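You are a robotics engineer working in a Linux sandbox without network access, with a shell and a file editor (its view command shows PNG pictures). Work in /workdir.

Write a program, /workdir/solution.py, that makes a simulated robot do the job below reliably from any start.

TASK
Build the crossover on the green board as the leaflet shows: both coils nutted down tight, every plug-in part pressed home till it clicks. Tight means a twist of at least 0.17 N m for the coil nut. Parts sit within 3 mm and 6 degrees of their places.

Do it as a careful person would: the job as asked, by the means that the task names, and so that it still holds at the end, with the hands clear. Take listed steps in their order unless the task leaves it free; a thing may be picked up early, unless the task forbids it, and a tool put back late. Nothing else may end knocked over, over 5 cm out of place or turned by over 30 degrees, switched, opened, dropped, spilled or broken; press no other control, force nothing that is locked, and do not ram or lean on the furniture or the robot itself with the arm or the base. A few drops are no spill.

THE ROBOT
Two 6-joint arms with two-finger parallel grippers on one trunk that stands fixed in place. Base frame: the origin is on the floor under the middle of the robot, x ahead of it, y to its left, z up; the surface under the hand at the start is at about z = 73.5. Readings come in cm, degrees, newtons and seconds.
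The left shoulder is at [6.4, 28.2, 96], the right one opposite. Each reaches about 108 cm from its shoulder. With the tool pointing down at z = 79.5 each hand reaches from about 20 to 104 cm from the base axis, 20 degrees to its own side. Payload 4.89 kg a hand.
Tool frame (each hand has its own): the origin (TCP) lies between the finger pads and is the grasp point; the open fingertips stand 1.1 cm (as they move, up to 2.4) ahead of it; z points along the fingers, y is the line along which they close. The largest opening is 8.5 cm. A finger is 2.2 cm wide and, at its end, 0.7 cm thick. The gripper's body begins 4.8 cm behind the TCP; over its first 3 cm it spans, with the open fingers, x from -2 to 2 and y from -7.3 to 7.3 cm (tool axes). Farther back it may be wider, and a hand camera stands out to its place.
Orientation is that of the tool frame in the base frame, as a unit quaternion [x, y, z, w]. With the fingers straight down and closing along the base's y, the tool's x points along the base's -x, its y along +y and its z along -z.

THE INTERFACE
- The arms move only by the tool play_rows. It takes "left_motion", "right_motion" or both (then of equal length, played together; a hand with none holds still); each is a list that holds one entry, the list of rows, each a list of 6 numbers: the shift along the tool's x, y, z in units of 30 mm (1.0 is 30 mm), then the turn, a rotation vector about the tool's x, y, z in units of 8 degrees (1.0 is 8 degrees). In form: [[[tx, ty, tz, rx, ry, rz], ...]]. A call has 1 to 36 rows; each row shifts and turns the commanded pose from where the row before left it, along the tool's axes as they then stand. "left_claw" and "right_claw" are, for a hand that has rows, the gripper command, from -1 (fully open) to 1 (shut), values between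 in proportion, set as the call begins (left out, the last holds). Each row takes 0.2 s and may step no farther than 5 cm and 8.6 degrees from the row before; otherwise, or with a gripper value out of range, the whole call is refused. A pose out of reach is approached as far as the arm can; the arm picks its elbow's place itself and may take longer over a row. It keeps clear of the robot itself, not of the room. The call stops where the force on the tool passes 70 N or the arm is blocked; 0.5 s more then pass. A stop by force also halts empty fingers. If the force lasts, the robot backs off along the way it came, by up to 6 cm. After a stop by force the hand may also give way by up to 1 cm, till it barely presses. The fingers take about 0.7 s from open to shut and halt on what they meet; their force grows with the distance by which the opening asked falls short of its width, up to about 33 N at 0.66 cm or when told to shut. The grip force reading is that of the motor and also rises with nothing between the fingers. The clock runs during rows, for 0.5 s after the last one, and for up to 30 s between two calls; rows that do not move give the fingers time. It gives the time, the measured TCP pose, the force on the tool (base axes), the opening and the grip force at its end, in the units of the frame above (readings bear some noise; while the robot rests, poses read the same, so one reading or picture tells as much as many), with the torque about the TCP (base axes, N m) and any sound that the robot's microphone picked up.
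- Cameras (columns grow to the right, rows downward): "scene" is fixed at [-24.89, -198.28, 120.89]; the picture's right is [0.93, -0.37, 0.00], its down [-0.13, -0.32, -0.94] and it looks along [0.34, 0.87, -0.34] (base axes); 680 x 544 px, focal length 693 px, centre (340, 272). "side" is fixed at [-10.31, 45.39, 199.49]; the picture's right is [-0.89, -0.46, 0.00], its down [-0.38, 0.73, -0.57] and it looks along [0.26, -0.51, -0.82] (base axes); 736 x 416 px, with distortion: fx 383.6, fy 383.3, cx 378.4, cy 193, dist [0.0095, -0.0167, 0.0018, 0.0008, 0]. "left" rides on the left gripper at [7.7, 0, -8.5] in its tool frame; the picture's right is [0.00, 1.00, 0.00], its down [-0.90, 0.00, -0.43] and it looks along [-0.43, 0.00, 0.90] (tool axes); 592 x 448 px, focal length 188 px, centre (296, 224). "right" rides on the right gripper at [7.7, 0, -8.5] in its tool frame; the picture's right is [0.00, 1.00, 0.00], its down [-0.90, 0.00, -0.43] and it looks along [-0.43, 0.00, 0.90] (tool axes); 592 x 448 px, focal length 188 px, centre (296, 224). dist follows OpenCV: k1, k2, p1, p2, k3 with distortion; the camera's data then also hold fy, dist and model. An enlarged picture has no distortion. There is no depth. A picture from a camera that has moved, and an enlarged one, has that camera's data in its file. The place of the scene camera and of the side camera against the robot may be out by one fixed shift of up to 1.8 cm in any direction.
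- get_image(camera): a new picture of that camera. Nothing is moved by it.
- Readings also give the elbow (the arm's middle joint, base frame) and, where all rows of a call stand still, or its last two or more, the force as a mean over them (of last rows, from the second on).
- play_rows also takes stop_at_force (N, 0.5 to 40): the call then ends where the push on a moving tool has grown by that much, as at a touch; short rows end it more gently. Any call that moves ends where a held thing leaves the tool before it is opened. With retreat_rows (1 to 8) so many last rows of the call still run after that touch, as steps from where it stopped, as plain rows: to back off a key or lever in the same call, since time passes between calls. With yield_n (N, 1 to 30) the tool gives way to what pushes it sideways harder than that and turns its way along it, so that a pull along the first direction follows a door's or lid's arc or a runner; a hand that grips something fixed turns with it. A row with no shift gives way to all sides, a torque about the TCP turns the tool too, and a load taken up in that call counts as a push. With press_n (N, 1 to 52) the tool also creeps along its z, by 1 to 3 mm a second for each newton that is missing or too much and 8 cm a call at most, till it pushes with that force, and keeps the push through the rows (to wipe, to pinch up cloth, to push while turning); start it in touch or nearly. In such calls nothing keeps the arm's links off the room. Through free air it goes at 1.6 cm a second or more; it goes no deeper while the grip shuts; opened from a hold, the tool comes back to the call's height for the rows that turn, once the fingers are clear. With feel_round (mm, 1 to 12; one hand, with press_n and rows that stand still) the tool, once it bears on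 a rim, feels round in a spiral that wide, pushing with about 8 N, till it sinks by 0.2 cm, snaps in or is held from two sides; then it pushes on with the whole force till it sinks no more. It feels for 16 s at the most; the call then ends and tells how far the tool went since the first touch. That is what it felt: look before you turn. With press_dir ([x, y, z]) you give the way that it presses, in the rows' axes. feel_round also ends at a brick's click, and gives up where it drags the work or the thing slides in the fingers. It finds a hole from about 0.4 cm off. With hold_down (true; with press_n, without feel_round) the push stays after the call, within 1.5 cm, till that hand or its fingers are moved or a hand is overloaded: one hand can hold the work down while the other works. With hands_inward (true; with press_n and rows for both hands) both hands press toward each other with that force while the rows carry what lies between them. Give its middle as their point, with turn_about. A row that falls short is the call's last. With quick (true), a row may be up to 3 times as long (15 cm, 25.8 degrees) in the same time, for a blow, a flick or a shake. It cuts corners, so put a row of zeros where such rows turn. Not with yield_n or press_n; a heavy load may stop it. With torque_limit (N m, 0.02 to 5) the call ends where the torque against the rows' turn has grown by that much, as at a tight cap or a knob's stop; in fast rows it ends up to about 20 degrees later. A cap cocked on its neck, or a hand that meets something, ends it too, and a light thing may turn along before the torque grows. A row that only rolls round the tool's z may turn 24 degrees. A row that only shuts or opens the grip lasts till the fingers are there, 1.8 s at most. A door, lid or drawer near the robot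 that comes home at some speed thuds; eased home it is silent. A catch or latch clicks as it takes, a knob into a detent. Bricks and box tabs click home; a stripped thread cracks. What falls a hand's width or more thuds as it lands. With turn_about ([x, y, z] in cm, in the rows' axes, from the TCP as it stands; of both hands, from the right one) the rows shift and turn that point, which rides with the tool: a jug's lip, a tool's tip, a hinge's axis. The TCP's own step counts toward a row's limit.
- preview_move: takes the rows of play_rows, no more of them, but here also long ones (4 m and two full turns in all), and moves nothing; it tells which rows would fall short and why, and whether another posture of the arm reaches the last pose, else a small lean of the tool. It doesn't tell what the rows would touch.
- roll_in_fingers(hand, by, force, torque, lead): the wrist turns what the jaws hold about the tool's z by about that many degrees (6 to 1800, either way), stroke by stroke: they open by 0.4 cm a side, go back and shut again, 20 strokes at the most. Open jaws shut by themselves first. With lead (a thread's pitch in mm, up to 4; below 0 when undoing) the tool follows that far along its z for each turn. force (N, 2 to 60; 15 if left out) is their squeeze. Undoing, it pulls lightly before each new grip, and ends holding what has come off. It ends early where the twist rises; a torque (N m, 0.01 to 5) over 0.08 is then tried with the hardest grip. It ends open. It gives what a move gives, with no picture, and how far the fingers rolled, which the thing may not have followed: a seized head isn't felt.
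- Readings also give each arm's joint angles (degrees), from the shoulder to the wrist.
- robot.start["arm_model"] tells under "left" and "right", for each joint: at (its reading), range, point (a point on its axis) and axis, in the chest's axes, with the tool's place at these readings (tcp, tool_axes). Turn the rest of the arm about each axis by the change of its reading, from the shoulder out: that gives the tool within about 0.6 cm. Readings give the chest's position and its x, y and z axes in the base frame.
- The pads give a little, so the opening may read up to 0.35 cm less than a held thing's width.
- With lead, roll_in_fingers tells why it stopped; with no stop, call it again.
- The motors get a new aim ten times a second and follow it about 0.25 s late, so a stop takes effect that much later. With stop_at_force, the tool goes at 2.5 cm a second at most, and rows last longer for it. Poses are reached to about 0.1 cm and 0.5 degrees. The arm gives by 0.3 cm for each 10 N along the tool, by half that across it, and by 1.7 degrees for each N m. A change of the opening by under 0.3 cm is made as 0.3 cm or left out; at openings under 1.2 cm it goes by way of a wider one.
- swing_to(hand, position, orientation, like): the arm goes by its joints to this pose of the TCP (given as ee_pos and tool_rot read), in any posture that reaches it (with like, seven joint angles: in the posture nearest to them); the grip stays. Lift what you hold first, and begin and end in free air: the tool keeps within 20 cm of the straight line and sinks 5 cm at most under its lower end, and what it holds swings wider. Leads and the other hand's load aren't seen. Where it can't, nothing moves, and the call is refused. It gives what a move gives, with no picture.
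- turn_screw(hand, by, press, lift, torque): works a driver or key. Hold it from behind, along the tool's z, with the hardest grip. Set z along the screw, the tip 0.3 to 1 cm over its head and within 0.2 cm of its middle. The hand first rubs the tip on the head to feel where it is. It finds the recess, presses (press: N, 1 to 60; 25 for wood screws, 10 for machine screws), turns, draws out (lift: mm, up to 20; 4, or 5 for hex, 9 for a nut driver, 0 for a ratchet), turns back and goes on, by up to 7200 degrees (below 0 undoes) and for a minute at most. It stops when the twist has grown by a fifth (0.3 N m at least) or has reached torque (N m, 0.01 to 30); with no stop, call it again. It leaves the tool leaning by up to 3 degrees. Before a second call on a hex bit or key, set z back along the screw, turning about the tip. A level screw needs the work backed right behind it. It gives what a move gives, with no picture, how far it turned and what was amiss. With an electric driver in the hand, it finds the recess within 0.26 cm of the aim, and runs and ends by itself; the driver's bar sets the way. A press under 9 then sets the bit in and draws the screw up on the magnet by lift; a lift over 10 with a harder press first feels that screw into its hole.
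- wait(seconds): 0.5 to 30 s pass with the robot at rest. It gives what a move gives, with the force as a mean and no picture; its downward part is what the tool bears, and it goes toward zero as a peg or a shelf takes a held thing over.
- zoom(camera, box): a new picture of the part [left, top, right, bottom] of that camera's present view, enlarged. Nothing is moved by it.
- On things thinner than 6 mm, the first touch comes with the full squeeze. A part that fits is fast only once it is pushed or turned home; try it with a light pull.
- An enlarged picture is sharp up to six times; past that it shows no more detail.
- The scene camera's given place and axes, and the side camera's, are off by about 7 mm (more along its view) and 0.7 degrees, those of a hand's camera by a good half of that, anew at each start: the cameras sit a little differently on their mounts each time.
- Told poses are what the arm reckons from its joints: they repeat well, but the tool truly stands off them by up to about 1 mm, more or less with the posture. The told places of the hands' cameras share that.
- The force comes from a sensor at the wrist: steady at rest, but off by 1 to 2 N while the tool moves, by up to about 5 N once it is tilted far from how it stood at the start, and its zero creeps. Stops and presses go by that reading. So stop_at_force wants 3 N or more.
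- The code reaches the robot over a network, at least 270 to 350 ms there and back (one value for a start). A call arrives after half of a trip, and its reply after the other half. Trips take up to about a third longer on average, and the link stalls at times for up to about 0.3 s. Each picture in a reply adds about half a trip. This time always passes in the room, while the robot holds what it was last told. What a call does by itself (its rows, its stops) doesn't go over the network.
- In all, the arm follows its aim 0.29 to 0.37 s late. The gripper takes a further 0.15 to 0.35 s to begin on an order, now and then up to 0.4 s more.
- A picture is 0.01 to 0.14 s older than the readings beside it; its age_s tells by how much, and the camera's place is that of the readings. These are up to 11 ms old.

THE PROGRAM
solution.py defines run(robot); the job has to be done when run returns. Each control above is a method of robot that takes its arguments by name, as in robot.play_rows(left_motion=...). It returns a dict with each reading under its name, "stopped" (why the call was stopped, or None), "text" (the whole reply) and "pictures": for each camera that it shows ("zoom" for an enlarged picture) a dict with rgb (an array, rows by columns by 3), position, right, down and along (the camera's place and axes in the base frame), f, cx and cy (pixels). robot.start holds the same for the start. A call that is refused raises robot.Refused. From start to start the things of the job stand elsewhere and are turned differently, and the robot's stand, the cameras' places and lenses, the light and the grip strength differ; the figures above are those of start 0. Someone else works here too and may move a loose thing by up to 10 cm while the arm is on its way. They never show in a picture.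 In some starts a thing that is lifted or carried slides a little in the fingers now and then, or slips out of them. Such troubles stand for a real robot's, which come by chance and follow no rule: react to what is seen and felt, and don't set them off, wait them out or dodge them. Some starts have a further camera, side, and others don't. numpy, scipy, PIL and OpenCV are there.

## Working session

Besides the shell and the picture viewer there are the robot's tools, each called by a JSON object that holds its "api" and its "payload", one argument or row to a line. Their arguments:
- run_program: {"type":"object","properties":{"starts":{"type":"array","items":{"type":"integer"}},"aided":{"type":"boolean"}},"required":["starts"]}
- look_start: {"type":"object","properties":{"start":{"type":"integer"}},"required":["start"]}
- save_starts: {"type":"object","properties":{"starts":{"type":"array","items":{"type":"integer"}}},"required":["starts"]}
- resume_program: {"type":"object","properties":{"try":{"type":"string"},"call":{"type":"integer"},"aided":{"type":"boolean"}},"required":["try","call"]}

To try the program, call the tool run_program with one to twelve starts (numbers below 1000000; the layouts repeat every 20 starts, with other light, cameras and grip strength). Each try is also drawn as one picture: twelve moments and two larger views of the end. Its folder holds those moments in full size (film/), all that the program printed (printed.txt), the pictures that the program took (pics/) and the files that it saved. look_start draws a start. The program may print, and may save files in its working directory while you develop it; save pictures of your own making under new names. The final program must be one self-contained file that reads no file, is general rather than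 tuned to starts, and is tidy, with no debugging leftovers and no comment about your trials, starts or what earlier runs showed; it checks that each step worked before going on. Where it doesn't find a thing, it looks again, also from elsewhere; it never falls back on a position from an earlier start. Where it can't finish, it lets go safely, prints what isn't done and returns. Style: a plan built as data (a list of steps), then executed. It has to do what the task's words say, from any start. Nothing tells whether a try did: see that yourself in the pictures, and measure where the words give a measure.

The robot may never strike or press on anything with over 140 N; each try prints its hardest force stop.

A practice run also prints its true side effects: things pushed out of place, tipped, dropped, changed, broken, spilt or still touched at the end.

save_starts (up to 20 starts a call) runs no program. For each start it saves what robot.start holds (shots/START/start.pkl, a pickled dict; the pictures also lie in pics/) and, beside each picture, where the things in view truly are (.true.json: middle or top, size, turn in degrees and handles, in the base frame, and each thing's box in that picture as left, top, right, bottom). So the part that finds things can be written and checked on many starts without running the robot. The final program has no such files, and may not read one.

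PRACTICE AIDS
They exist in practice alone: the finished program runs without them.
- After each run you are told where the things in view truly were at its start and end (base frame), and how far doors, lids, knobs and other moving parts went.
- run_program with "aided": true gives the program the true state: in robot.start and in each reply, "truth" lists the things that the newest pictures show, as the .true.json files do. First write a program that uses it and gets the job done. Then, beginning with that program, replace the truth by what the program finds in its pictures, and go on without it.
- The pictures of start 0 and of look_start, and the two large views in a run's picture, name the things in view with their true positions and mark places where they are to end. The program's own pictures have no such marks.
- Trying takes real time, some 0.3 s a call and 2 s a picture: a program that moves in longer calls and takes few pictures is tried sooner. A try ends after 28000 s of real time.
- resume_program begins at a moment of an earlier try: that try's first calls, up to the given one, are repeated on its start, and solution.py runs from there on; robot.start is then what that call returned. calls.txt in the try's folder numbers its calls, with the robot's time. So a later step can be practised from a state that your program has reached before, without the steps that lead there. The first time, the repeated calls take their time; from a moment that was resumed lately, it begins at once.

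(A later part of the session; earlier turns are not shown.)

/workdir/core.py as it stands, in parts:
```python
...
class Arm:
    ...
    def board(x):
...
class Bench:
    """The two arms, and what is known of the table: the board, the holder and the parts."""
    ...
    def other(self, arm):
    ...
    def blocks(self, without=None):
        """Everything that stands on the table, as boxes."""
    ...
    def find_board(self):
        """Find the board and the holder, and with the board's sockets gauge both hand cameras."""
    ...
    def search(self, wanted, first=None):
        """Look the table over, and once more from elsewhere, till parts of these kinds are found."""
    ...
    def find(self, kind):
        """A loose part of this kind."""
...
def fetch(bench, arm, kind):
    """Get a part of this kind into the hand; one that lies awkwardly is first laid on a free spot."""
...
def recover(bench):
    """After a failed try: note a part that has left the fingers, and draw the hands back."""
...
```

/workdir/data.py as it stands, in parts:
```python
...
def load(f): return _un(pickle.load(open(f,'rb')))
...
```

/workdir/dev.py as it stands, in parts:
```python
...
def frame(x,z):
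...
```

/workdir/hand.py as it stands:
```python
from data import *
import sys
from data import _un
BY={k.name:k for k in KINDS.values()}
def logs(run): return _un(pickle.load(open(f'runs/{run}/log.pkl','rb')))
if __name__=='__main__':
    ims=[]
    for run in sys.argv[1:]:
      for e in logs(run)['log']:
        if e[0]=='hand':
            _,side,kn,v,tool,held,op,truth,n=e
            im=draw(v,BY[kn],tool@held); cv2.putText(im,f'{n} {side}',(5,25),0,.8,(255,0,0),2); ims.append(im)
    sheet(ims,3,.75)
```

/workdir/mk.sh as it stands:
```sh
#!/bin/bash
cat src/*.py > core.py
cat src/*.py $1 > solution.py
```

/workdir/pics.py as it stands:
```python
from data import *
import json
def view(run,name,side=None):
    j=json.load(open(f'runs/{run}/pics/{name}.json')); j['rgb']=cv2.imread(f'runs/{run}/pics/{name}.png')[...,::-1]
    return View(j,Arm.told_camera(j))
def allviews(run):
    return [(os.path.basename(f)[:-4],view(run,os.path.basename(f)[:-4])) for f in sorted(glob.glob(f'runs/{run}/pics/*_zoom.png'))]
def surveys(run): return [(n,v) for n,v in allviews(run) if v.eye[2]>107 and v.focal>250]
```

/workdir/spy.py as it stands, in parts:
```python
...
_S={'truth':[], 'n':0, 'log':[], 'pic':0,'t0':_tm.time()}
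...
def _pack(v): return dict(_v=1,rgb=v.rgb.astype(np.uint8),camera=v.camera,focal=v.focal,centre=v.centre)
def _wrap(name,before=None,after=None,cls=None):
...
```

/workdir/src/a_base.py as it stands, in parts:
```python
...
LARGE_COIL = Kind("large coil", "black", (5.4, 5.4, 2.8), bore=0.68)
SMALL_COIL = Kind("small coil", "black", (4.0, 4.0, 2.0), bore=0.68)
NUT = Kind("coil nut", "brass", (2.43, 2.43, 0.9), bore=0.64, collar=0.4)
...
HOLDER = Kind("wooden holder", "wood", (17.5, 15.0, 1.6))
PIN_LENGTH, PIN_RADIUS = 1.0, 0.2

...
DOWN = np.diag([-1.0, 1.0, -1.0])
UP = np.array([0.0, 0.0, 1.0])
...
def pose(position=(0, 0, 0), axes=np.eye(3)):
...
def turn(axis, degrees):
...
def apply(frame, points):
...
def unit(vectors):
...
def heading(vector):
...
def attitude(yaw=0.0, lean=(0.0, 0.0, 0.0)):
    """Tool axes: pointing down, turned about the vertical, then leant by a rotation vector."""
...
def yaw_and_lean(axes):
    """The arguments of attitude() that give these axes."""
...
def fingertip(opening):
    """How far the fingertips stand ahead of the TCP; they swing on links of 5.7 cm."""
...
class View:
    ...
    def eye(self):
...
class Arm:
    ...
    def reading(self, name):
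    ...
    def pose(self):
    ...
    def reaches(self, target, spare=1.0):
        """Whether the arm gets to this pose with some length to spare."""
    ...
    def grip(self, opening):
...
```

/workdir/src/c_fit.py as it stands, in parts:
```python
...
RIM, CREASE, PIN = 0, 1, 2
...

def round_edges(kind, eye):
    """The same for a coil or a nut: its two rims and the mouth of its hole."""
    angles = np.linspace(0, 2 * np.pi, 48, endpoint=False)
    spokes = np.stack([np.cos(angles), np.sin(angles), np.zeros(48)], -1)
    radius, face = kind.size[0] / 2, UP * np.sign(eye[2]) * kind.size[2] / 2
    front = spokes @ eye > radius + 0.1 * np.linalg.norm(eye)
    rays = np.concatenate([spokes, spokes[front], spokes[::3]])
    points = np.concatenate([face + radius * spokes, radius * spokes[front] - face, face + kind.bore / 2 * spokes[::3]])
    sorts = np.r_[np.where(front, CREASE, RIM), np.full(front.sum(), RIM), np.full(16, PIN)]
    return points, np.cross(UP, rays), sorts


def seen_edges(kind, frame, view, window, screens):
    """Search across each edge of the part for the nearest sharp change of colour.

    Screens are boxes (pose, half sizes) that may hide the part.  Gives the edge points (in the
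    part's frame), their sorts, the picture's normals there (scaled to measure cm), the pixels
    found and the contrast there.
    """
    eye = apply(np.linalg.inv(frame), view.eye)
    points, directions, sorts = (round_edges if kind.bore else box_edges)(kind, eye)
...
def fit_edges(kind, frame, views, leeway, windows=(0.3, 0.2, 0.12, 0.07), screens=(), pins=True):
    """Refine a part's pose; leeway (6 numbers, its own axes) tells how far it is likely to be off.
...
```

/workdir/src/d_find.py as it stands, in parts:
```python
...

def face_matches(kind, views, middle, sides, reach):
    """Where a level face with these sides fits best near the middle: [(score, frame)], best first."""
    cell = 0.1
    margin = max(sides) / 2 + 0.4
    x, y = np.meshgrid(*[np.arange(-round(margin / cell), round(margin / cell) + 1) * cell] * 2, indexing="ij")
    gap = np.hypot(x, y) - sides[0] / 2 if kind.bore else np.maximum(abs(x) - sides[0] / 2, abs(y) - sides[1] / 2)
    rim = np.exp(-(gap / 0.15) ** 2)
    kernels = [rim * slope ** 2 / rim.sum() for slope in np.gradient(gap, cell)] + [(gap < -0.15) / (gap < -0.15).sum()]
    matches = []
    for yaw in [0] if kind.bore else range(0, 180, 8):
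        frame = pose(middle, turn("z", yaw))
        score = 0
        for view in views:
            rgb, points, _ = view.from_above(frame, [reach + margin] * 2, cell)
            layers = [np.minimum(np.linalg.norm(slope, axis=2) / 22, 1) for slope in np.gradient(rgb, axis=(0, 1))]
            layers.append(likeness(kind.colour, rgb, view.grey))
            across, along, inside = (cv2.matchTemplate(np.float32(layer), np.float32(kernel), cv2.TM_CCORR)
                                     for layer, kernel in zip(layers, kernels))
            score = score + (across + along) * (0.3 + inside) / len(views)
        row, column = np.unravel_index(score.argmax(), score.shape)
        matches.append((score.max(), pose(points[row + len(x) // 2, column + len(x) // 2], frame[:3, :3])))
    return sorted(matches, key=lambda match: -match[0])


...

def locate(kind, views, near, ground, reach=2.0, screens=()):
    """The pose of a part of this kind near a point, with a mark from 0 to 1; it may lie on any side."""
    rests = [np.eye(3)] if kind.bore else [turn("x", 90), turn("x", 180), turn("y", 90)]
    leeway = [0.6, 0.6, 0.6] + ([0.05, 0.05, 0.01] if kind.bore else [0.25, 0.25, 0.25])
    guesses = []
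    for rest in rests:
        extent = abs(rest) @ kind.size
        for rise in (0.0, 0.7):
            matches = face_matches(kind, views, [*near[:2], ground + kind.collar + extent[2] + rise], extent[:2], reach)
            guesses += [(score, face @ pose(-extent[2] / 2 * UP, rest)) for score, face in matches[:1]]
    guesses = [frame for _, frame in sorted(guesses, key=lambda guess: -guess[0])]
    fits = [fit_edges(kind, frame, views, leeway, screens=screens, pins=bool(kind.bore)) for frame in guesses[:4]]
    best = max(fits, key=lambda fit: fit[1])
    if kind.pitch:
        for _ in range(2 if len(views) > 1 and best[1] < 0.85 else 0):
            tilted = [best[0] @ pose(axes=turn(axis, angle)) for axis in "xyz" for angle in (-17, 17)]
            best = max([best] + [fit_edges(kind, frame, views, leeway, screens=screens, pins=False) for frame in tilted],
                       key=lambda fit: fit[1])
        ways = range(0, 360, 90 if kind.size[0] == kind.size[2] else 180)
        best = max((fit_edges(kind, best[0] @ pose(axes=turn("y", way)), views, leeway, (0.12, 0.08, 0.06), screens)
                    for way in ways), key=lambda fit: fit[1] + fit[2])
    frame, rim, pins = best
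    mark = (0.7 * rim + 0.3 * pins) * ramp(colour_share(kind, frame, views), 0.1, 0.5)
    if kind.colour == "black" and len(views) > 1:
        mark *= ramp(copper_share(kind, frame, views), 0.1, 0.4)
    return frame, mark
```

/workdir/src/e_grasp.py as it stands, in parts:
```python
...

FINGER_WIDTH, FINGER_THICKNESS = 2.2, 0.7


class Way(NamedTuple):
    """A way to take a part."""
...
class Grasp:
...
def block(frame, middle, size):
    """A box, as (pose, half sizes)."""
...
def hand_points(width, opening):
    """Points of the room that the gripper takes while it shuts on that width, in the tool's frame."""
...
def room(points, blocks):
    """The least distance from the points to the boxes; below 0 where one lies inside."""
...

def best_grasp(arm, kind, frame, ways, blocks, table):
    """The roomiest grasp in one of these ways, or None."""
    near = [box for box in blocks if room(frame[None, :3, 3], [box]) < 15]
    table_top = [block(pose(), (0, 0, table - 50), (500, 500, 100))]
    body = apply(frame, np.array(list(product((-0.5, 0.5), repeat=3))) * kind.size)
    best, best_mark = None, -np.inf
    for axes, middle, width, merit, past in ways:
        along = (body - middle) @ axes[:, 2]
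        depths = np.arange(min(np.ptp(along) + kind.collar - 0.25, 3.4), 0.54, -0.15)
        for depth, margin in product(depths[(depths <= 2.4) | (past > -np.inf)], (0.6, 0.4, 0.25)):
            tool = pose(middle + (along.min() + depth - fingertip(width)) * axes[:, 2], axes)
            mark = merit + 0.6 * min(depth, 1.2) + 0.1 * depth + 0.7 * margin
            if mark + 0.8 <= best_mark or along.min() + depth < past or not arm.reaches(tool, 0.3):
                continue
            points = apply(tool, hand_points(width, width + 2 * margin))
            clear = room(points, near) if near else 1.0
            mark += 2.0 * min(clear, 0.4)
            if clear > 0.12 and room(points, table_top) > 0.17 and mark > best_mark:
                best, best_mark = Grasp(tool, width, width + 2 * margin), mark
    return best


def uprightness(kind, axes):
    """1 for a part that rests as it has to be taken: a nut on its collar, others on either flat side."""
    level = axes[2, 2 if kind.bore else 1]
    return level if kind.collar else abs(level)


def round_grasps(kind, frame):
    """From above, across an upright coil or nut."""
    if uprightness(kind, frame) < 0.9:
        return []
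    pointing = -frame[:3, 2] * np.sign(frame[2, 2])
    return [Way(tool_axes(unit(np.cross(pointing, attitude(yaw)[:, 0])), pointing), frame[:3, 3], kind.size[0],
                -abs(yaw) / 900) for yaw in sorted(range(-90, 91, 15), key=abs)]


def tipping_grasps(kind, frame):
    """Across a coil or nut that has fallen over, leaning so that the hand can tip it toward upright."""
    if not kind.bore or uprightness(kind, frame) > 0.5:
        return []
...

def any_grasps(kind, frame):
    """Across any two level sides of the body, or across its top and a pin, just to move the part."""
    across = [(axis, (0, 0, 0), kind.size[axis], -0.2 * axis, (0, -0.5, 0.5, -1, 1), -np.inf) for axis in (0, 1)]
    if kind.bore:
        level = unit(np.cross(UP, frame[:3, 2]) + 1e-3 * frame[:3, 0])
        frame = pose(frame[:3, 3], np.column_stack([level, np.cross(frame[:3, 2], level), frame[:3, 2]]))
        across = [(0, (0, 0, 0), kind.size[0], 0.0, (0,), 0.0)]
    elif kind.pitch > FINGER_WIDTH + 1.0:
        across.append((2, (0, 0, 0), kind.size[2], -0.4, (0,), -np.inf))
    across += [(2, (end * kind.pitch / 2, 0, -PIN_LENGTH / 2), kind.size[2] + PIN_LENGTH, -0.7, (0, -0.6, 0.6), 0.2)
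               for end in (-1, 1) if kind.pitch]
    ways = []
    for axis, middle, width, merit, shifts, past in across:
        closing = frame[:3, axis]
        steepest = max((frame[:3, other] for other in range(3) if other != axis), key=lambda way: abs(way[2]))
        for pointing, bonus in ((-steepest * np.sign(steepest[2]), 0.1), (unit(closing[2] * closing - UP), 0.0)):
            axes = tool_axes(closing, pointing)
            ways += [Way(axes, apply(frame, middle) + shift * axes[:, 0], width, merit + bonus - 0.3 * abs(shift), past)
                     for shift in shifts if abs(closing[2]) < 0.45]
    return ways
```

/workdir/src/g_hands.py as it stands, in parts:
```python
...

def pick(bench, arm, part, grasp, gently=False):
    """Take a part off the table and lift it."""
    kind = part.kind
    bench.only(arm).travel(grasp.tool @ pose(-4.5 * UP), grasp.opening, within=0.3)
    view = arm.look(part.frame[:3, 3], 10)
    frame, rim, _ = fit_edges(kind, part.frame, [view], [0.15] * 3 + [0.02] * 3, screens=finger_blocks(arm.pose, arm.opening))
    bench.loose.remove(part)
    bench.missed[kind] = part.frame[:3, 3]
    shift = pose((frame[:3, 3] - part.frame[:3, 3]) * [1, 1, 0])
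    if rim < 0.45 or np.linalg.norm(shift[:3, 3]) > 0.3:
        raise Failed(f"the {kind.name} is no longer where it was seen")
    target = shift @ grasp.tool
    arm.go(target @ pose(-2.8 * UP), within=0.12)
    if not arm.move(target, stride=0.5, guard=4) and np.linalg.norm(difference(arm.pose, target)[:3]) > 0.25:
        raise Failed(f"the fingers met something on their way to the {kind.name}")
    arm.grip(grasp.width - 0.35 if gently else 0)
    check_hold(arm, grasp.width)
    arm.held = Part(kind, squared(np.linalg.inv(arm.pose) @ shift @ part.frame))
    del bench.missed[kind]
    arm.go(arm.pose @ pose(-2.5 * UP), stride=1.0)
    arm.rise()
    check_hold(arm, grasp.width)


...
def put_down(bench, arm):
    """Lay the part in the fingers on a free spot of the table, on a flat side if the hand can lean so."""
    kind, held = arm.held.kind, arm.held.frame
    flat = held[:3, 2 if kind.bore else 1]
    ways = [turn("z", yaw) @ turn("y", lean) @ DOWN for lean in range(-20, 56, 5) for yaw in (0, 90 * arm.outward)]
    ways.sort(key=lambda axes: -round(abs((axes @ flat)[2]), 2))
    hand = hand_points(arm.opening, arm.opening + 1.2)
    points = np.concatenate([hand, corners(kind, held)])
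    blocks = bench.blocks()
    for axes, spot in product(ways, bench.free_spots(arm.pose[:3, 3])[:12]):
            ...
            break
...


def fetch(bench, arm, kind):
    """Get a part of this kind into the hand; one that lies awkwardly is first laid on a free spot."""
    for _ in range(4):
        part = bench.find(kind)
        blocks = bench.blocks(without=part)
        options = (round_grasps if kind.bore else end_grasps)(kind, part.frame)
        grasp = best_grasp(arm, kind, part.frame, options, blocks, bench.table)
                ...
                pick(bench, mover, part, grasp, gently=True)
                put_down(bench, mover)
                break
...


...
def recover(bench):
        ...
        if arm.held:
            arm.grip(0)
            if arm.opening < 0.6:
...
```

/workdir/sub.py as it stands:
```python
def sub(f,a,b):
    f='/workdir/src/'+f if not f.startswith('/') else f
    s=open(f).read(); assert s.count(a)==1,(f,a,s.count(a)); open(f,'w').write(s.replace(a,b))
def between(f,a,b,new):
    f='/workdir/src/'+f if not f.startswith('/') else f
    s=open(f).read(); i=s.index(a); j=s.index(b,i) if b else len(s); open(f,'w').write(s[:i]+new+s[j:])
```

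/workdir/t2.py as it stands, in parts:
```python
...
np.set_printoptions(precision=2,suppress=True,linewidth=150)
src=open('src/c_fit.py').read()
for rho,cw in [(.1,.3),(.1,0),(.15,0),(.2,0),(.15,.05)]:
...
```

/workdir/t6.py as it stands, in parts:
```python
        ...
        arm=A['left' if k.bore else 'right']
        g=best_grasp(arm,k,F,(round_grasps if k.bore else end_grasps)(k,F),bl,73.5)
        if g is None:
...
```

```bash
cd /workdir && python - <<'E'
from sub import *
between('e_grasp.py','def best_grasp',None,'''def best_grasp(arm, kind, frame, ways, blocks, table):
    """The roomiest grasp in one of these ways, or None."""
    near = [box for box in blocks if room(frame[None, :3, 3], [box]) < 15]
    table_top = [block(pose(), (0, 0, table - 50), (500, 500, 100))]
    body = apply(frame, np.array(list(product((-0.5, 0.5), repeat=3))) * kind.size)
    best, best_mark = None, -np.inf
    for axes, middle, width, merit, past in ways:
        along = (body - middle) @ axes[:, 2]
        least = max(0.54, past - along.min())
        deepest = min(np.ptp(along) + kind.collar - 0.25, max(2.4, least + 0.4))
        for depth, margin in product(np.arange(deepest, least, -0.15), (0.6, 0.4, 0.25)):
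            tool = pose(middle + (along.min() + depth - fingertip(width)) * axes[:, 2], axes)
            mark = merit + 0.6 * min(depth, 1.2) + 0.1 * depth + 0.7 * margin
            if mark + 0.8 <= best_mark or not arm.reaches(tool, 0.3):
                continue
            points = apply(tool, hand_points(width, width + 2 * margin))
            clear = room(points, near) if near else 1.0
            mark += 2.0 * min(clear, 0.4)
            if clear > 0.12 and room(points, table_top) > 0.17 and mark > best_mark:
                best, best_mark = Grasp(tool, width, width + 2 * margin), mark
    return best


def readiness(kind, axes):
    """1 where a part rests as it is best taken: a nut on its collar, any other on a broad side."""
    level = axes[2, 2 if kind.bore else 1]
    return level if kind.collar else abs(level)


def has_room_between(kind):
    """Whether a finger fits between the two that hold the part by its ends."""
    return kind.size[0] > FINGER_WIDTH + 1.2


def end_ways(kind, frame):
    """By the ends of a plug-in part that lies on its side, leaving its top free for the other hand."""
    axes = tool_axes(frame[:3, 0], -frame[:3, 1] * np.sign(frame[2, 1]))
    covers = (1.4, 1.1, 1.8, 0.8, 2.2) if has_room_between(kind) else (1.0, 0.8, 1.15)
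    return [Way(axes, apply(frame, (cover - FINGER_WIDTH / 2 - kind.size[2] / 2) * UP), kind.size[0],
                -0.3 * abs(cover - covers[0])) for cover in covers]


def rim_ways(kind, frame):
    """From above, across a coil or nut."""
    middle, bore = frame[:3, 3], frame[:3, 2]
    if abs(bore[2]) < READY:
        return [Way(tool_axes(unit(np.cross(UP, bore)), -UP), middle, kind.size[0], 0.0, past=0.0)]
    pointing = -bore * np.sign(bore[2])
    return [Way(tool_axes(unit(np.cross(pointing, attitude(yaw)[:, 0])), pointing), middle, kind.size[0],
                -abs(yaw) / 900) for yaw in sorted(range(-90, 91, 15), key=abs)]


def tipping_ways(kind, frame):
    """Across a coil or nut that has fallen over, leaning so that the hand can tip it toward upright."""
    if readiness(kind, frame) > 0.5:
        return []
    if abs(frame[2, 2]) > READY:
        yaws = range(-90, 91, 30)
    else:
        yaws = [heading(-side * frame[:3, 2]) for side in ((1,) if kind.collar else (1, -1))]
    leaning = [turn("z", yaw) @ turn("y", -25) @ DOWN for yaw in yaws if abs(yaw) < 105]
    return [Way(axes, frame[:3, 3] - shift * axes[:, 0], kind.size[0], 2.0 - 0.5 * shift, past=0.05)
            for axes in leaning for shift in (0.0, 0.3, 0.6)]


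def moving_ways(kind, frame):
    """Any way, just to move the part; a plug-in part across two level sides, or across its top and a pin."""
    if kind.bore:
        return tipping_ways(kind, frame) + rim_ways(kind, frame)

    def across(axis, middle, width, merit, shifts, past=-np.inf):
        closing = frame[:3, axis]
        steepest = max((frame[:3, other] for other in range(3) if other != axis), key=lambda way: abs(way[2]))
        pointings = [-steepest * np.sign(steepest[2]), unit(closing[2] * closing - UP)]
        return [Way(axes, apply(frame, middle) + shift * axes[:, 0], width, merit - 0.3 * abs(shift), past)
                for axes in (tool_axes(closing, pointing) for pointing in pointings if abs(closing[2]) < 0.45)
                for shift in shifts]

    ways = [way for axis in (0, 1) for way in across(axis, (0, 0, 0), kind.size[axis], -0.2 * axis, (0, -0.5, 0.5, -1, 1))]
    if kind.pitch > FINGER_WIDTH + 1.0:
        ways += across(2, (0, 0, 0), kind.size[2], -0.4, (0,))
    for end in (-1, 1):
        ways += across(2, (end * kind.pitch / 2, 0, -PIN_LENGTH / 2), kind.size[2] + PIN_LENGTH, -0.7, (0, -0.6, 0.6), 0.2)
    return ways
''')
sub('e_grasp.py','FINGER_WIDTH, FINGER_THICKNESS = 2.2, 0.7\n','FINGER_WIDTH, FINGER_THICKNESS = 2.2, 0.7\nREADY = 0.82    # the cosine of the greatest tilt at which a part is taken as it lies\n')
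sub('g_hands.py','def pick(bench, arm, part, grasp, gently=False):','def pick(bench, arm, part, grasp):')
sub('g_hands.py','arm.grip(grasp.width - 0.35 if gently else 0)','arm.grip(0)')
between('g_hands.py','        options = (round_grasps','                put_down(bench, mover)','''        if readiness(kind, part.frame) > READY:
            ways = (rim_ways if kind.bore else end_ways)(kind, part.frame)
            grasp = best_grasp(arm, kind, part.frame, ways, blocks, bench.table)
            if grasp:
                return pick(bench, arm, part, grasp)
        for mover in (arm, bench.other(arm)):
            grasp = best_grasp(mover, kind, part.frame, moving_ways(kind, part.frame), blocks, bench.table)
            if grasp:
                pick(bench, mover, part, grasp)
''')
between('g_hands.py','    """Lay the part in the fingers on a free spot','    hand = hand_points(arm.opening','''    """Lay the part in the fingers on a free spot of the table, as ready for taking as the hand can lean."""
    kind, held = arm.held.kind, arm.held.frame
    ways = [turn("z", yaw * arm.outward) @ turn("y", lean) @ DOWN
            for lean in sorted(range(-20, 56, 5), key=abs) for yaw in (90, 45, 0)]
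    ways.sort(key=lambda axes: -round(readiness(kind, axes @ held[:3, :3]), 2))
''')
sub('g_hands.py','    for _ in range(4):\n        part = bench.find(kind)','    for _ in range(5):\n        part = bench.find(kind)')
sub('/workdir/t6.py','(round_grasps if k.bore else end_grasps)(k,F),bl,73.5)','(rim_ways if k.bore else end_ways)(k,F),bl,73.5) if readiness(k,F)>READY else None')
sub('/workdir/t6.py','any_grasps','moving_ways')
sub('/workdir/t9.py','any_grasps','moving_ways')
E
./mk.sh spy.py; python t9.py; python t6.py; python - <<'E'
import pickle
s=pickle.load(open('/workdir/shots/0/start.pkl','rb')); print(s['arm_model']['left']['range'],s['arm_model']['right']['range'])
E
```

```text
[52.5   2.03 75.11] [('link plug', array([ 55.99, -39.56,  74.22])), ('link plug', array([62.32, -2.71, 74.21]))]
[62.32 -2.71 74.21] [62.91 -3.38 76.1 ] 3.4 4.6 tip [62.92 -3.31 73.79] in part [-0.7  -0.41 -0.5 ]
[62.4  -6.55 74.21] [63.51 -7.42 76.1 ] 3.4 4.6 tip [63.53 -7.36 73.79] in part [-1.3  -0.41 -0.5 ]
     0 large capacitor leaflet gap 2.3
0 coil nut [-18.    2.5] tight clear 3.88 margin 0.6 depth 0.75
0 coil nut [-7.4 18.8] tight clear 1.64 margin 0.6 depth 0.75
1 coil nut [14.3  8.8] tight clear 4.82 margin 0.6 depth 0.75
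1 coil nut [-5.  18.6] tight clear 1.51 margin 0.6 depth 0.75
2 resistor [ -2.4 -17.5] tight clear 0.39 margin 0.6 depth 0.6
2 resistor [-13.2 -37.2] tight clear 0.4 margin 0.25 depth 1.05
2 link plug [ 9.8 -4.7] 170.0 90 NO DIRECT; relay: (3.4, 1.2)
2 coil nut [-11.3  19.3] tight clear 2.99 margin 0.6 depth 0.75
3 medium capacitor [ -2.2 -18. ] -164.0 162 NO DIRECT; relay: (3.6, 1.2)
3 link plug [ 10.7 -11.7] -5.0 90 NO DIRECT; relay: (3.4, 1.2)
3 link plug [-11.3 -21.5] tight clear 0.13 margin 0.25 depth 1.05
3 coil nut [ 7.3 30.6] tight clear 9.87 margin 0.6 depth 0.75
3 coil nut [-11.1   8.3] tight clear 1.6 margin 0.6 depth 0.75
4 small capacitor [  3.5 -18.5] 48.0 180 NO DIRECT; relay: (1.5, 1.2)
4 link plug [10.8 -4.6] tight clear 0.15 margin 0.6 depth 0.6
4 coil nut [-9.2 18.8] tight clear 1.69 margin 0.6 depth 0.75
4 coil nut [ 4.3 30.4] tight clear 3.36 margin 0.6 depth 0.75
5 coil nut [12.1  6.4] tight clear 2.6 margin 0.6 depth 0.75
5 coil nut [-2.2 26.3] tight clear 3.79 margin 0.6 depth 0.75
     6 resistor leaflet gap 2.4
6 coil nut [-4.  25.9] tight clear 6.49 margin 0.6 depth 0.75
6 coil nut [-15.5   8.7] tight clear 2.68 margin 0.6 depth 0.75
7 link plug [ -7.  -18.1] 132.0 90 NO DIRECT; relay: (2.4, 1.2)
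7 link plug [  2.1 -15.8] tight clear 0.25 margin 0.25 depth 0.75
7 coil nut [ 9.7 29.2] tight clear 7.38 margin 0.6 depth 0.75
7 coil nut [14.1  3. ] tight clear 4.6 margin 0.6 depth 0.75
8 link plug [10.5 -5.9] 106.0 90 NO DIRECT; relay: (2.4, 1.2)
8 link plug [ -0.9 -18.7] tight clear 0.13 margin 0.25 depth 0.75
8 coil nut [ 7.4 31.9] tight clear 11.99 margin 0.6 depth 0.75
8 coil nut [-15.9  18.8] tight clear 5.56 margin 0.6 depth 0.75
10 medium capacitor [-13.4 -29.3] tight clear 0.4 margin 0.25 depth 0.8
10 coil nut [-16.2   0.1] tight clear 4.33 margin 0.6 depth 0.75
10 coil nut [ 3.7 39.9] tight clear 5.12 margin 0.6 depth 0.75
11 resistor [  7.6 -17.2] 117.0 90 NO DIRECT; relay: (2.0, 1.2)
11 coil nut [-11.9   6.7] tight clear 2.4 margin 0.6 depth 0.75
11 coil nut [-12.9  37.6] tight clear 10.89 margin 0.6 depth 0.75
     12 resistor leaflet gap 1.6
12 link plug [ -3.1 -41.2] tight clear 0.41 margin 0.25 depth 1.05
12 coil nut [10.2 40.8] tight clear 12.6 margin 0.6 depth 0.75
12 coil nut [-1.8 27.2] tight clear 5.82 margin 0.6 depth 0.75
13 medium capacitor [ 10.1 -12.3] 15.0 92 NO DIRECT; relay: (3.7, 1.2)
     13 medium capacitor leaflet gap 1.5
13 resistor [  3.  -38.5] tight clear 0.36 margin 0.6 depth 0.6
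13 link plug [ 10.4 -26.6] 135.0 90 NO DIRECT; relay: (2.4, 1.2)
     13 link plug leaflet gap 1.6
13 coil nut [-7.  26.2] tight clear 1.41 margin 0.6 depth 0.75
13 coil nut [-5.6 20.5] tight clear 1.43 margin 0.6 depth 0.75
14 coil nut [-10.3  -8.5] tight clear 0.8 margin 0.6 depth 0.75
14 coil nut [-18.6  -3.9] tight clear 3.19 margin 0.6 depth 0.75
15 small capacitor [  1.1 -17.9] -12.0 82 NO DIRECT; relay: (3.0, 1.2)
15 resistor [-10.2  -0.3] tight clear 0.5 margin 0.6 depth 0.6
15 link plug [ -5.9 -17.1] tight clear 0.12 margin 0.6 depth 0.6
16 large capacitor [-10.7  -1.6] tight clear 0.38 margin 0.6 depth 0.8
17 coil nut [-13.7  18.6] tight clear 4.29 margin 0.6 depth 0.75
17 coil nut [13.4  6.7] tight clear 3.9 margin 0.6 depth 0.75
18 small capacitor [-9.6 -7.2] 5.0 89 NO DIRECT; relay: (3.3, 1.2)
18 resistor [-10.6   0.4] -172.0 91 NO DIRECT; relay: (2.0, 1.2)
18 resistor [-13.9 -30.7] tight clear 0.13 margin 0.25 depth 1.05
18 link plug [10.2 -5.5] 79.0 90 NO DIRECT; relay: (2.4, 1.2)
18 link plug [ 10.3 -21.4] 161.0 90 NO DIRECT; relay: (2.4, 1.2)
18 coil nut [-5.9 25. ] tight clear 6.46 margin 0.6 depth 0.75
18 coil nut [-15.6  31.1] tight clear 6.61 margin 0.6 depth 0.75
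19 resistor [ -6.7 -16.9] 123.0 90 NO DIRECT; relay: (2.0, 1.2)
19 coil nut [ 0.3 33.8] tight clear 5.05 margin 0.6 depth 0.75
19 coil nut [14.4 14.1] tight clear 4.9 margin 0.6 depth 0.75
5.8585288524627686
[[-170.0, 170.0], [-95.0, 112.0], [0.0, 0.0], [2.0, 164.0], [-66.0, 273.0], [-170.0, 170.0], [-175.0, 175.0]] [[-170.0, 170.0], [-95.0, 112.0], [0.0, 0.0], [2.0, 164.0], [-66.0, 273.0], [-170.0, 170.0], [-175.0, 175.0]]
```

```bash
cd /workdir && python - <<'E'
from sub import *
between('c_fit.py','def round_edges','def seen_edges','''def round_edges(kind, eye):
    """The same for a coil or a nut: its two rims, the rim of a collar and the mouth of its hole."""
    angles = np.linspace(0, 2 * np.pi, 48, endpoint=False)
    spokes = np.stack([np.cos(angles), np.sin(angles), np.zeros(48)], -1)
    radius, face = kind.size[0] / 2, UP * np.sign(eye[2]) * kind.size[2] / 2
    foot = -UP * (kind.size[2] / 2 + kind.collar)
    front = spokes @ eye > radius + 0.1 * np.linalg.norm(eye)
    rings = [(face, radius, spokes[front], CREASE), (face, radius, spokes[~front], RIM), (-face, radius, spokes[front], RIM),
             (face if eye[2] > 0 else foot, kind.bore / 2, spokes[::3], PIN)]
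    if kind.collar and eye[2] < 0.6 * np.linalg.norm(eye):
        rings.append((foot, COLLAR_WIDTH / 2, spokes[front][::2], PIN))
    return (np.concatenate([middle + size * rays for middle, size, rays, _ in rings]),
            np.concatenate([np.cross(UP, rays) for _, _, rays, _ in rings]),
            np.concatenate([np.full(len(rays), sort) for _, _, rays, sort in rings]))


''')
sub('a_base.py','PIN_LENGTH, PIN_RADIUS = 1.0, 0.2','PIN_LENGTH, PIN_RADIUS, COLLAR_WIDTH = 1.0, 0.2, 1.3')
sub('d_find.py','''def face_matches(kind, views, middle, sides, reach):
    """Where a level face with these sides fits best near the middle: [(score, frame)], best first."""''','''def match_face(kind, views, middle, sides, reach):
    """Where a level face with these sides fits best near the middle: (score, frame)."""''')
sub('d_find.py','''    cell = 0.1
    margin = max(sides)''','''    cell = 0.1
    disc = kind.bore and sides[0] == sides[1]
    margin = max(sides)''')
sub('d_find.py','sides[0] / 2 if kind.bore else','sides[0] / 2 if disc else')
sub('d_find.py','for yaw in [0] if kind.bore else','for yaw in [0] if disc else')
sub('d_find.py','    return sorted(matches, key=lambda match: -match[0])','    return max(matches, key=lambda match: match[0])')
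between('d_find.py','def locate','    frame, rim, pins = best','''def rough_poses(kind, views, near, ground, reach):
    """Guesses at the pose of a part near a point, one for each side it may lie on, the likeliest first."""
    rests = [np.eye(3), turn("x", 90)] if kind.bore else [turn("x", 90), turn("x", 180), turn("y", 90)]
    guesses = []
    for rest, rise in product(rests, (0.0, 0.7)):
        extent = abs(rest.round()) @ kind.size
        middle = ground + rise + extent[2] / 2 + kind.collar * rest[2, 2]
        face = 0.0 if kind.bore and rest[2, 2] < 0.5 else extent[2] / 2    # a roller is widest at its middle
        score, frame = match_face(kind, views, [*near[:2], middle + face], extent[:2], reach)
        guesses.append((score, frame @ pose(-face * UP, rest)))
    return [frame for _, frame in sorted(guesses, key=lambda guess: -guess[0])]


def locate(kind, views, near, ground, reach=2.0):
    """The pose of a part of this kind near a point, with a mark from 0 to 1."""
    def fit(frame, **options):
        return fit_edges(kind, frame, views, [0.6, 0.6, 0.6, 0.25, 0.25, 0.01 if kind.bore else 0.25], **options)

    fits = [fit(frame, pins=False) for frame in rough_poses(kind, views, near, ground, reach)[:4]]
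    best = max(fits, key=lambda result: result[1])
    for _ in range(2 if len(views) > 1 and best[1] < 0.85 else 0):
        tilted = [best[0] @ pose(axes=turn(axis, angle)) for axis in "xyz" for angle in (-17, 17)]
        best = max([best] + [fit(frame, pins=False) for frame in tilted], key=lambda result: result[1])
    ways = range(0, 360, 90 if kind.size[0] == kind.size[2] else 180)
    best = max((fit(best[0] @ pose(axes=turn("y", way)), windows=(0.12, 0.08, 0.06)) for way in ways),
               key=lambda result: result[1] + result[2])
''')
E
./mk.sh spy.py; grep -n "locate(" src/*.py; cat t7.py | head -40; ls t*.py; grep -l "locate" t*.py
```

```text
src/d_find.py:99:def locate(kind, views, near, ground, reach=2.0):
src/f_bench.py:107:            frame, mark = locate(kind, views, point, ground + rise)
src/f_bench.py:126:            leads = [(kind, *locate(kind, [view], point, self.ground(point), 1.0))
from hand import *
for run in sys.argv[1:]:
  for e in logs(run)['log']:
    if e[0]=='proud':
        _,kn,v,seat,tool,op,r,truth=e
        kind=BY[kn]; views=[v]
        frame, rim, pins = max((fit_edges(kind, lifted(seat, rise), views, [0.06, 0.06, 0.4, 0.02, 0.03, 0.01],
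                                   screens=finger_blocks(tool, op), pins=bool(kind.bore))
                         for rise in (0.0, 0.45, 0.9)), key=lambda fit: fit[1])
        px=v.sample(v.project(apply(frame,np.array([[[.6,.6,.4]]]))))
        print(kn,r and round(r,2),'rim %.2f pins %.2f col %.2f'%(rim,pins,colour_share(kind,frame,views)),v.grey,px[0,0],shades(px,v.grey)[:,0,0].round(2))
t1.py
t10.py
t2.py
t3.py
t4.py
t5.py
t6.py
t7.py
t8.py
t9.py
t4.py
t5.py
```

```bash
cd /workdir && cat t4.py; echo ------; cat t5.py; echo -----; cat d1.py | head -50
```

```text
from data import *
import time,collections
fits=pickle.load(open('fits.pkl','rb')); rng=np.random.default_rng(0)
ms=collections.defaultdict(list); t0=time.time(); n=0
for f in files():
    d=load(f)
    for i,(t,p,vs) in enumerate(d['close']):
        k=KINDS[t['name']]; T=fits[(num(f),i)]
        F,m=locate(k,vs,p+rng.uniform(-1,1,3),73.5); n+=1
        e=np.linalg.norm(F[:3,3]-T[:3,3]); a=np.degrees(np.arccos(np.clip(F[:3,2]@T[:3,2],-1,1)))
        ms[k.name].append(m)
        if 'coil'==k.name[-4:]: ms['copper'].append(copper_share(k,F,vs))
        if e>.08 or a>3 or m<.65: print(num(f),i,k.name,round(e,2),round(a,1),round(m,2))
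print((time.time()-t0)/n,n,{k:round(min(v),2) for k,v in ms.items()})
------
from pics import *
from hand import logs
import time,collections,sys
from multiprocessing import Pool
np.set_printoptions(precision=2,suppress=True,linewidth=170)
def cases():
    for f in files():
        d=load(f); B=d['board']['right'][:3,3]
        for s,v in d['survey']: yield f'd{num(f)}',B,v,[t for t in d['truth'] if t['name'] in KINDS]
    for run in sys.argv[1:]:
        sts=logs(run)['states']; st=list(sts.values())[0]; n=int(run.split('start')[1])%20
        T=[t for t in json.load(open(f'shots/{n}/pics/000_right.true.json'))['things'] if t['name'] in KINDS]
        for name,v in surveys(run)[:4 if "010" in run else 7]:
            i=int(v.eye[1]<st['board'][1,3]+3); v.camera[:3,3]-=st['ts'][i]; v.camera=nudged(v.camera,st['me'][i])
            yield run+name,st['board'][:3,3],v,T
def work(c):
    name,B,v,T=c; out=[]
    ok=lambda p:-23<p[0]-B[0]<17.5 and -49<p[1]-B[1]<57 and abs(p[1]-v.eye[1])<17
    for kn,k in KINDS.items():
        ts=[np.array(t['centre']) for t in T if t['name']==kn]
        vis=[t for t in ts if abs(t[1]-v.eye[1])<15.5 and v.holds(v.project(t+np.array([[-2.5,0,1],[2.5,0,1]]))).all()]
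        if bool(k.bore)!=(v.eye[1]>B[1]+3) and not vis: continue
        L=[(i,*locate(k,[v],p,73.5,1.0)) for i,p in enumerate(blobs(k,v,ok))]
        for t in vis:
            m=max([(round(float(m),2),i) for i,F,m in L if np.linalg.norm(F[:2,3]-t[:2])<1.8],default=(0,-1)); out.append(('true',kn,m,name,(t-B)[:2].round().tolist()))
        out+=[('false',kn,(round(float(m),2),i),name,(F[:2,3]-B[:2]).round().tolist()) for i,F,m in L if all(np.linalg.norm(F[:2,3]-t[:2])>1.8 for t in ts)]
    return out
if __name__=='__main__':
    t0=time.time()
    with Pool(2) as p: R=[x for o in p.map(work,list(cases())) for x in o]
    for kn in KINDS:
        g=sorted(x[2:] for x in R if x[:2]==('true',kn)); b=sorted(x[2:] for x in R if x[:2]==('false',kn))[::-1]
        print(kn,len(g),g[:3],'maxrank',max(x[0][1] for x in g),'\n     false',len(b),sum(x[0][0]>.42 for x in b),b[:3])
    print(time.time()-t0)
-----


import pickle,time
def run(robot):
    arms={s:Arm(robot,s) for s in ('left','right')}
    out={'cal':{},'close':[],'survey':[],'board':{}}
    global adjust
    adj=adjust
    def spy(s,f):
        r=adj(s,f); out['cal'][cur]=(s,f); print(cur,[len(x[1]) for x in s],r[0][:3].round(2),np.degrees(r[0][3:]).round(2),r[1][:3,3].round(2),round(heading(r[1][:,0]),2),round(r[2],2)); return r
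    adjust=spy
    th=robot.start['truth']; out['truth']=th
    L,Rr=arms['left'],arms['right']
    park=lambda a:a.go(pose([45,a.outward*50,102],DOWN))
    park(Rr)
    v=L.look_from(np.array([48,8,114.]),[58,0,75],200); out['wide']=v
    f=slab(v,"green",BOARD_SIZE); print(f[:3,3].round(1),heading(f[:,0]))
    for a in (L,Rr):
        cur=a.side
        f=calibrate(a,f); out['board'][cur]=f
        for dy in ((10,35) if a is L else (-8,-33)):
            p=f[:3,3]+[-4,dy,-1.6]
            out['survey'].append((cur,a.look_from(p+[-3,0,40],p,62,0,-8)))
        for t in th:
            if any(k in t['name'] for k in (('copper','coil nut') if a is L else ('capac','resis','link'))):
                p=np.array(t['centre'])+np.r_[np.random.randn(2)*.3,0]; p[2]=74.3
                vs=[a.look_from(p+d,p,12) for d in ([-7,-9,22],[-4,0,22],[-7,9,22])]
                out['close'].append((t,p,vs))
        park(a)
    for v in [out['wide']]+[x[1] for x in out['survey']]+[v for c in out['close'] for v in c[2]]+[x[0] for c in out['cal'].values() for x in c[0]]:
        v.rgb=v.rgb.astype(np.uint8)
    def plain(o):
        if isinstance(o,View): return dict(_v=1,**o.__dict__)
        if isinstance(o,dict): return {k:plain(v) for k,v in o.items()}
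        if isinstance(o,(list,tuple)): return [plain(v) for v in o]
        return o
    pickle.dump(plain(out),open('data.pkl','wb'))
```

```bash
cd /workdir && cat > e5.py <<'E'

def _loc2(r,kind,views,near,ground,*a,**k):
    _S['log'].append(('locate2',kind.name,[_pack(v) for v in views],near,ground,r,_S['truth'],_S['n'],_S.get('expect')))
    print(f"  #{_S['n']} loc{len(views)} {r[0][:3,3]} z {r[0][:3,2]} mark {r[1]:.2f}")
_wrap('locate',after=_loc2)
def spoil(b,kind):
    global readiness
    arm=b.left
    part=b.find(kind)
    true=readiness
    readiness=lambda k,axes:(-axes[2,2] if k.collar else (-1 if abs(axes[2,2])>.99 else 0))
    fl=part.frame@pose(axes=turn('x',180)) if kind.collar else part.frame
    if kind.collar: readiness=true
    else: readiness=lambda k,axes:-1
    ways=tipping_ways(kind,fl)
    readiness=true
    g=best_grasp(arm,kind,part.frame,ways,b.blocks(without=part),b.table)
    if g is None:
        print('no tipping way',len(ways))
        g=best_grasp(arm,kind,part.frame,rim_ways(kind,part.frame),b.blocks(without=part),b.table)
        pick(b,arm,part,g); put_down(b,arm); return spoil(b,kind)
    pick(b,arm,part,g)
    readiness=lambda k,axes:-true(k,axes)
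    rel=release
    def rel2(a,*m):
        _S['expect']=a.pose@a.held.frame; print('expect',_S['expect'][:3,3],_S['expect'][:3,2],yaw_and_lean(a.pose[:3,:3]),a.reading('elbow')); rel(a,*m)
    globals()['release']=rel2
    put_down(b,arm)
    globals()['release']=rel
    readiness=true
def _run(robot):
    b=Bench(robot); b.find_board()
    coil=SMALL_COIL if int(b.board[1,3]+100)%2 else LARGE_COIL
    b.search([NUT,coil])
    for kind,n in ((NUT,2),(coil,1)):
        try:
            for i in range(n):
                print('SPOIL',kind.name,i); spoil(b,kind)
            print('FETCH',kind.name)
            fetch(b,b.left,kind)
            print('got',b.left.held.frame.round(2))
            put_down(b,b.left); b.find(kind)
        except Failed as e:
            print('FAILED',e); recover(b)
E
cat spy.py e5.py > x.py; ./mk.sh x.py; python -c "import solution"; (OMP_NUM_THREADS=1 python t4.py > t4.out 2>&1 &)
```

```text
(no output)
```

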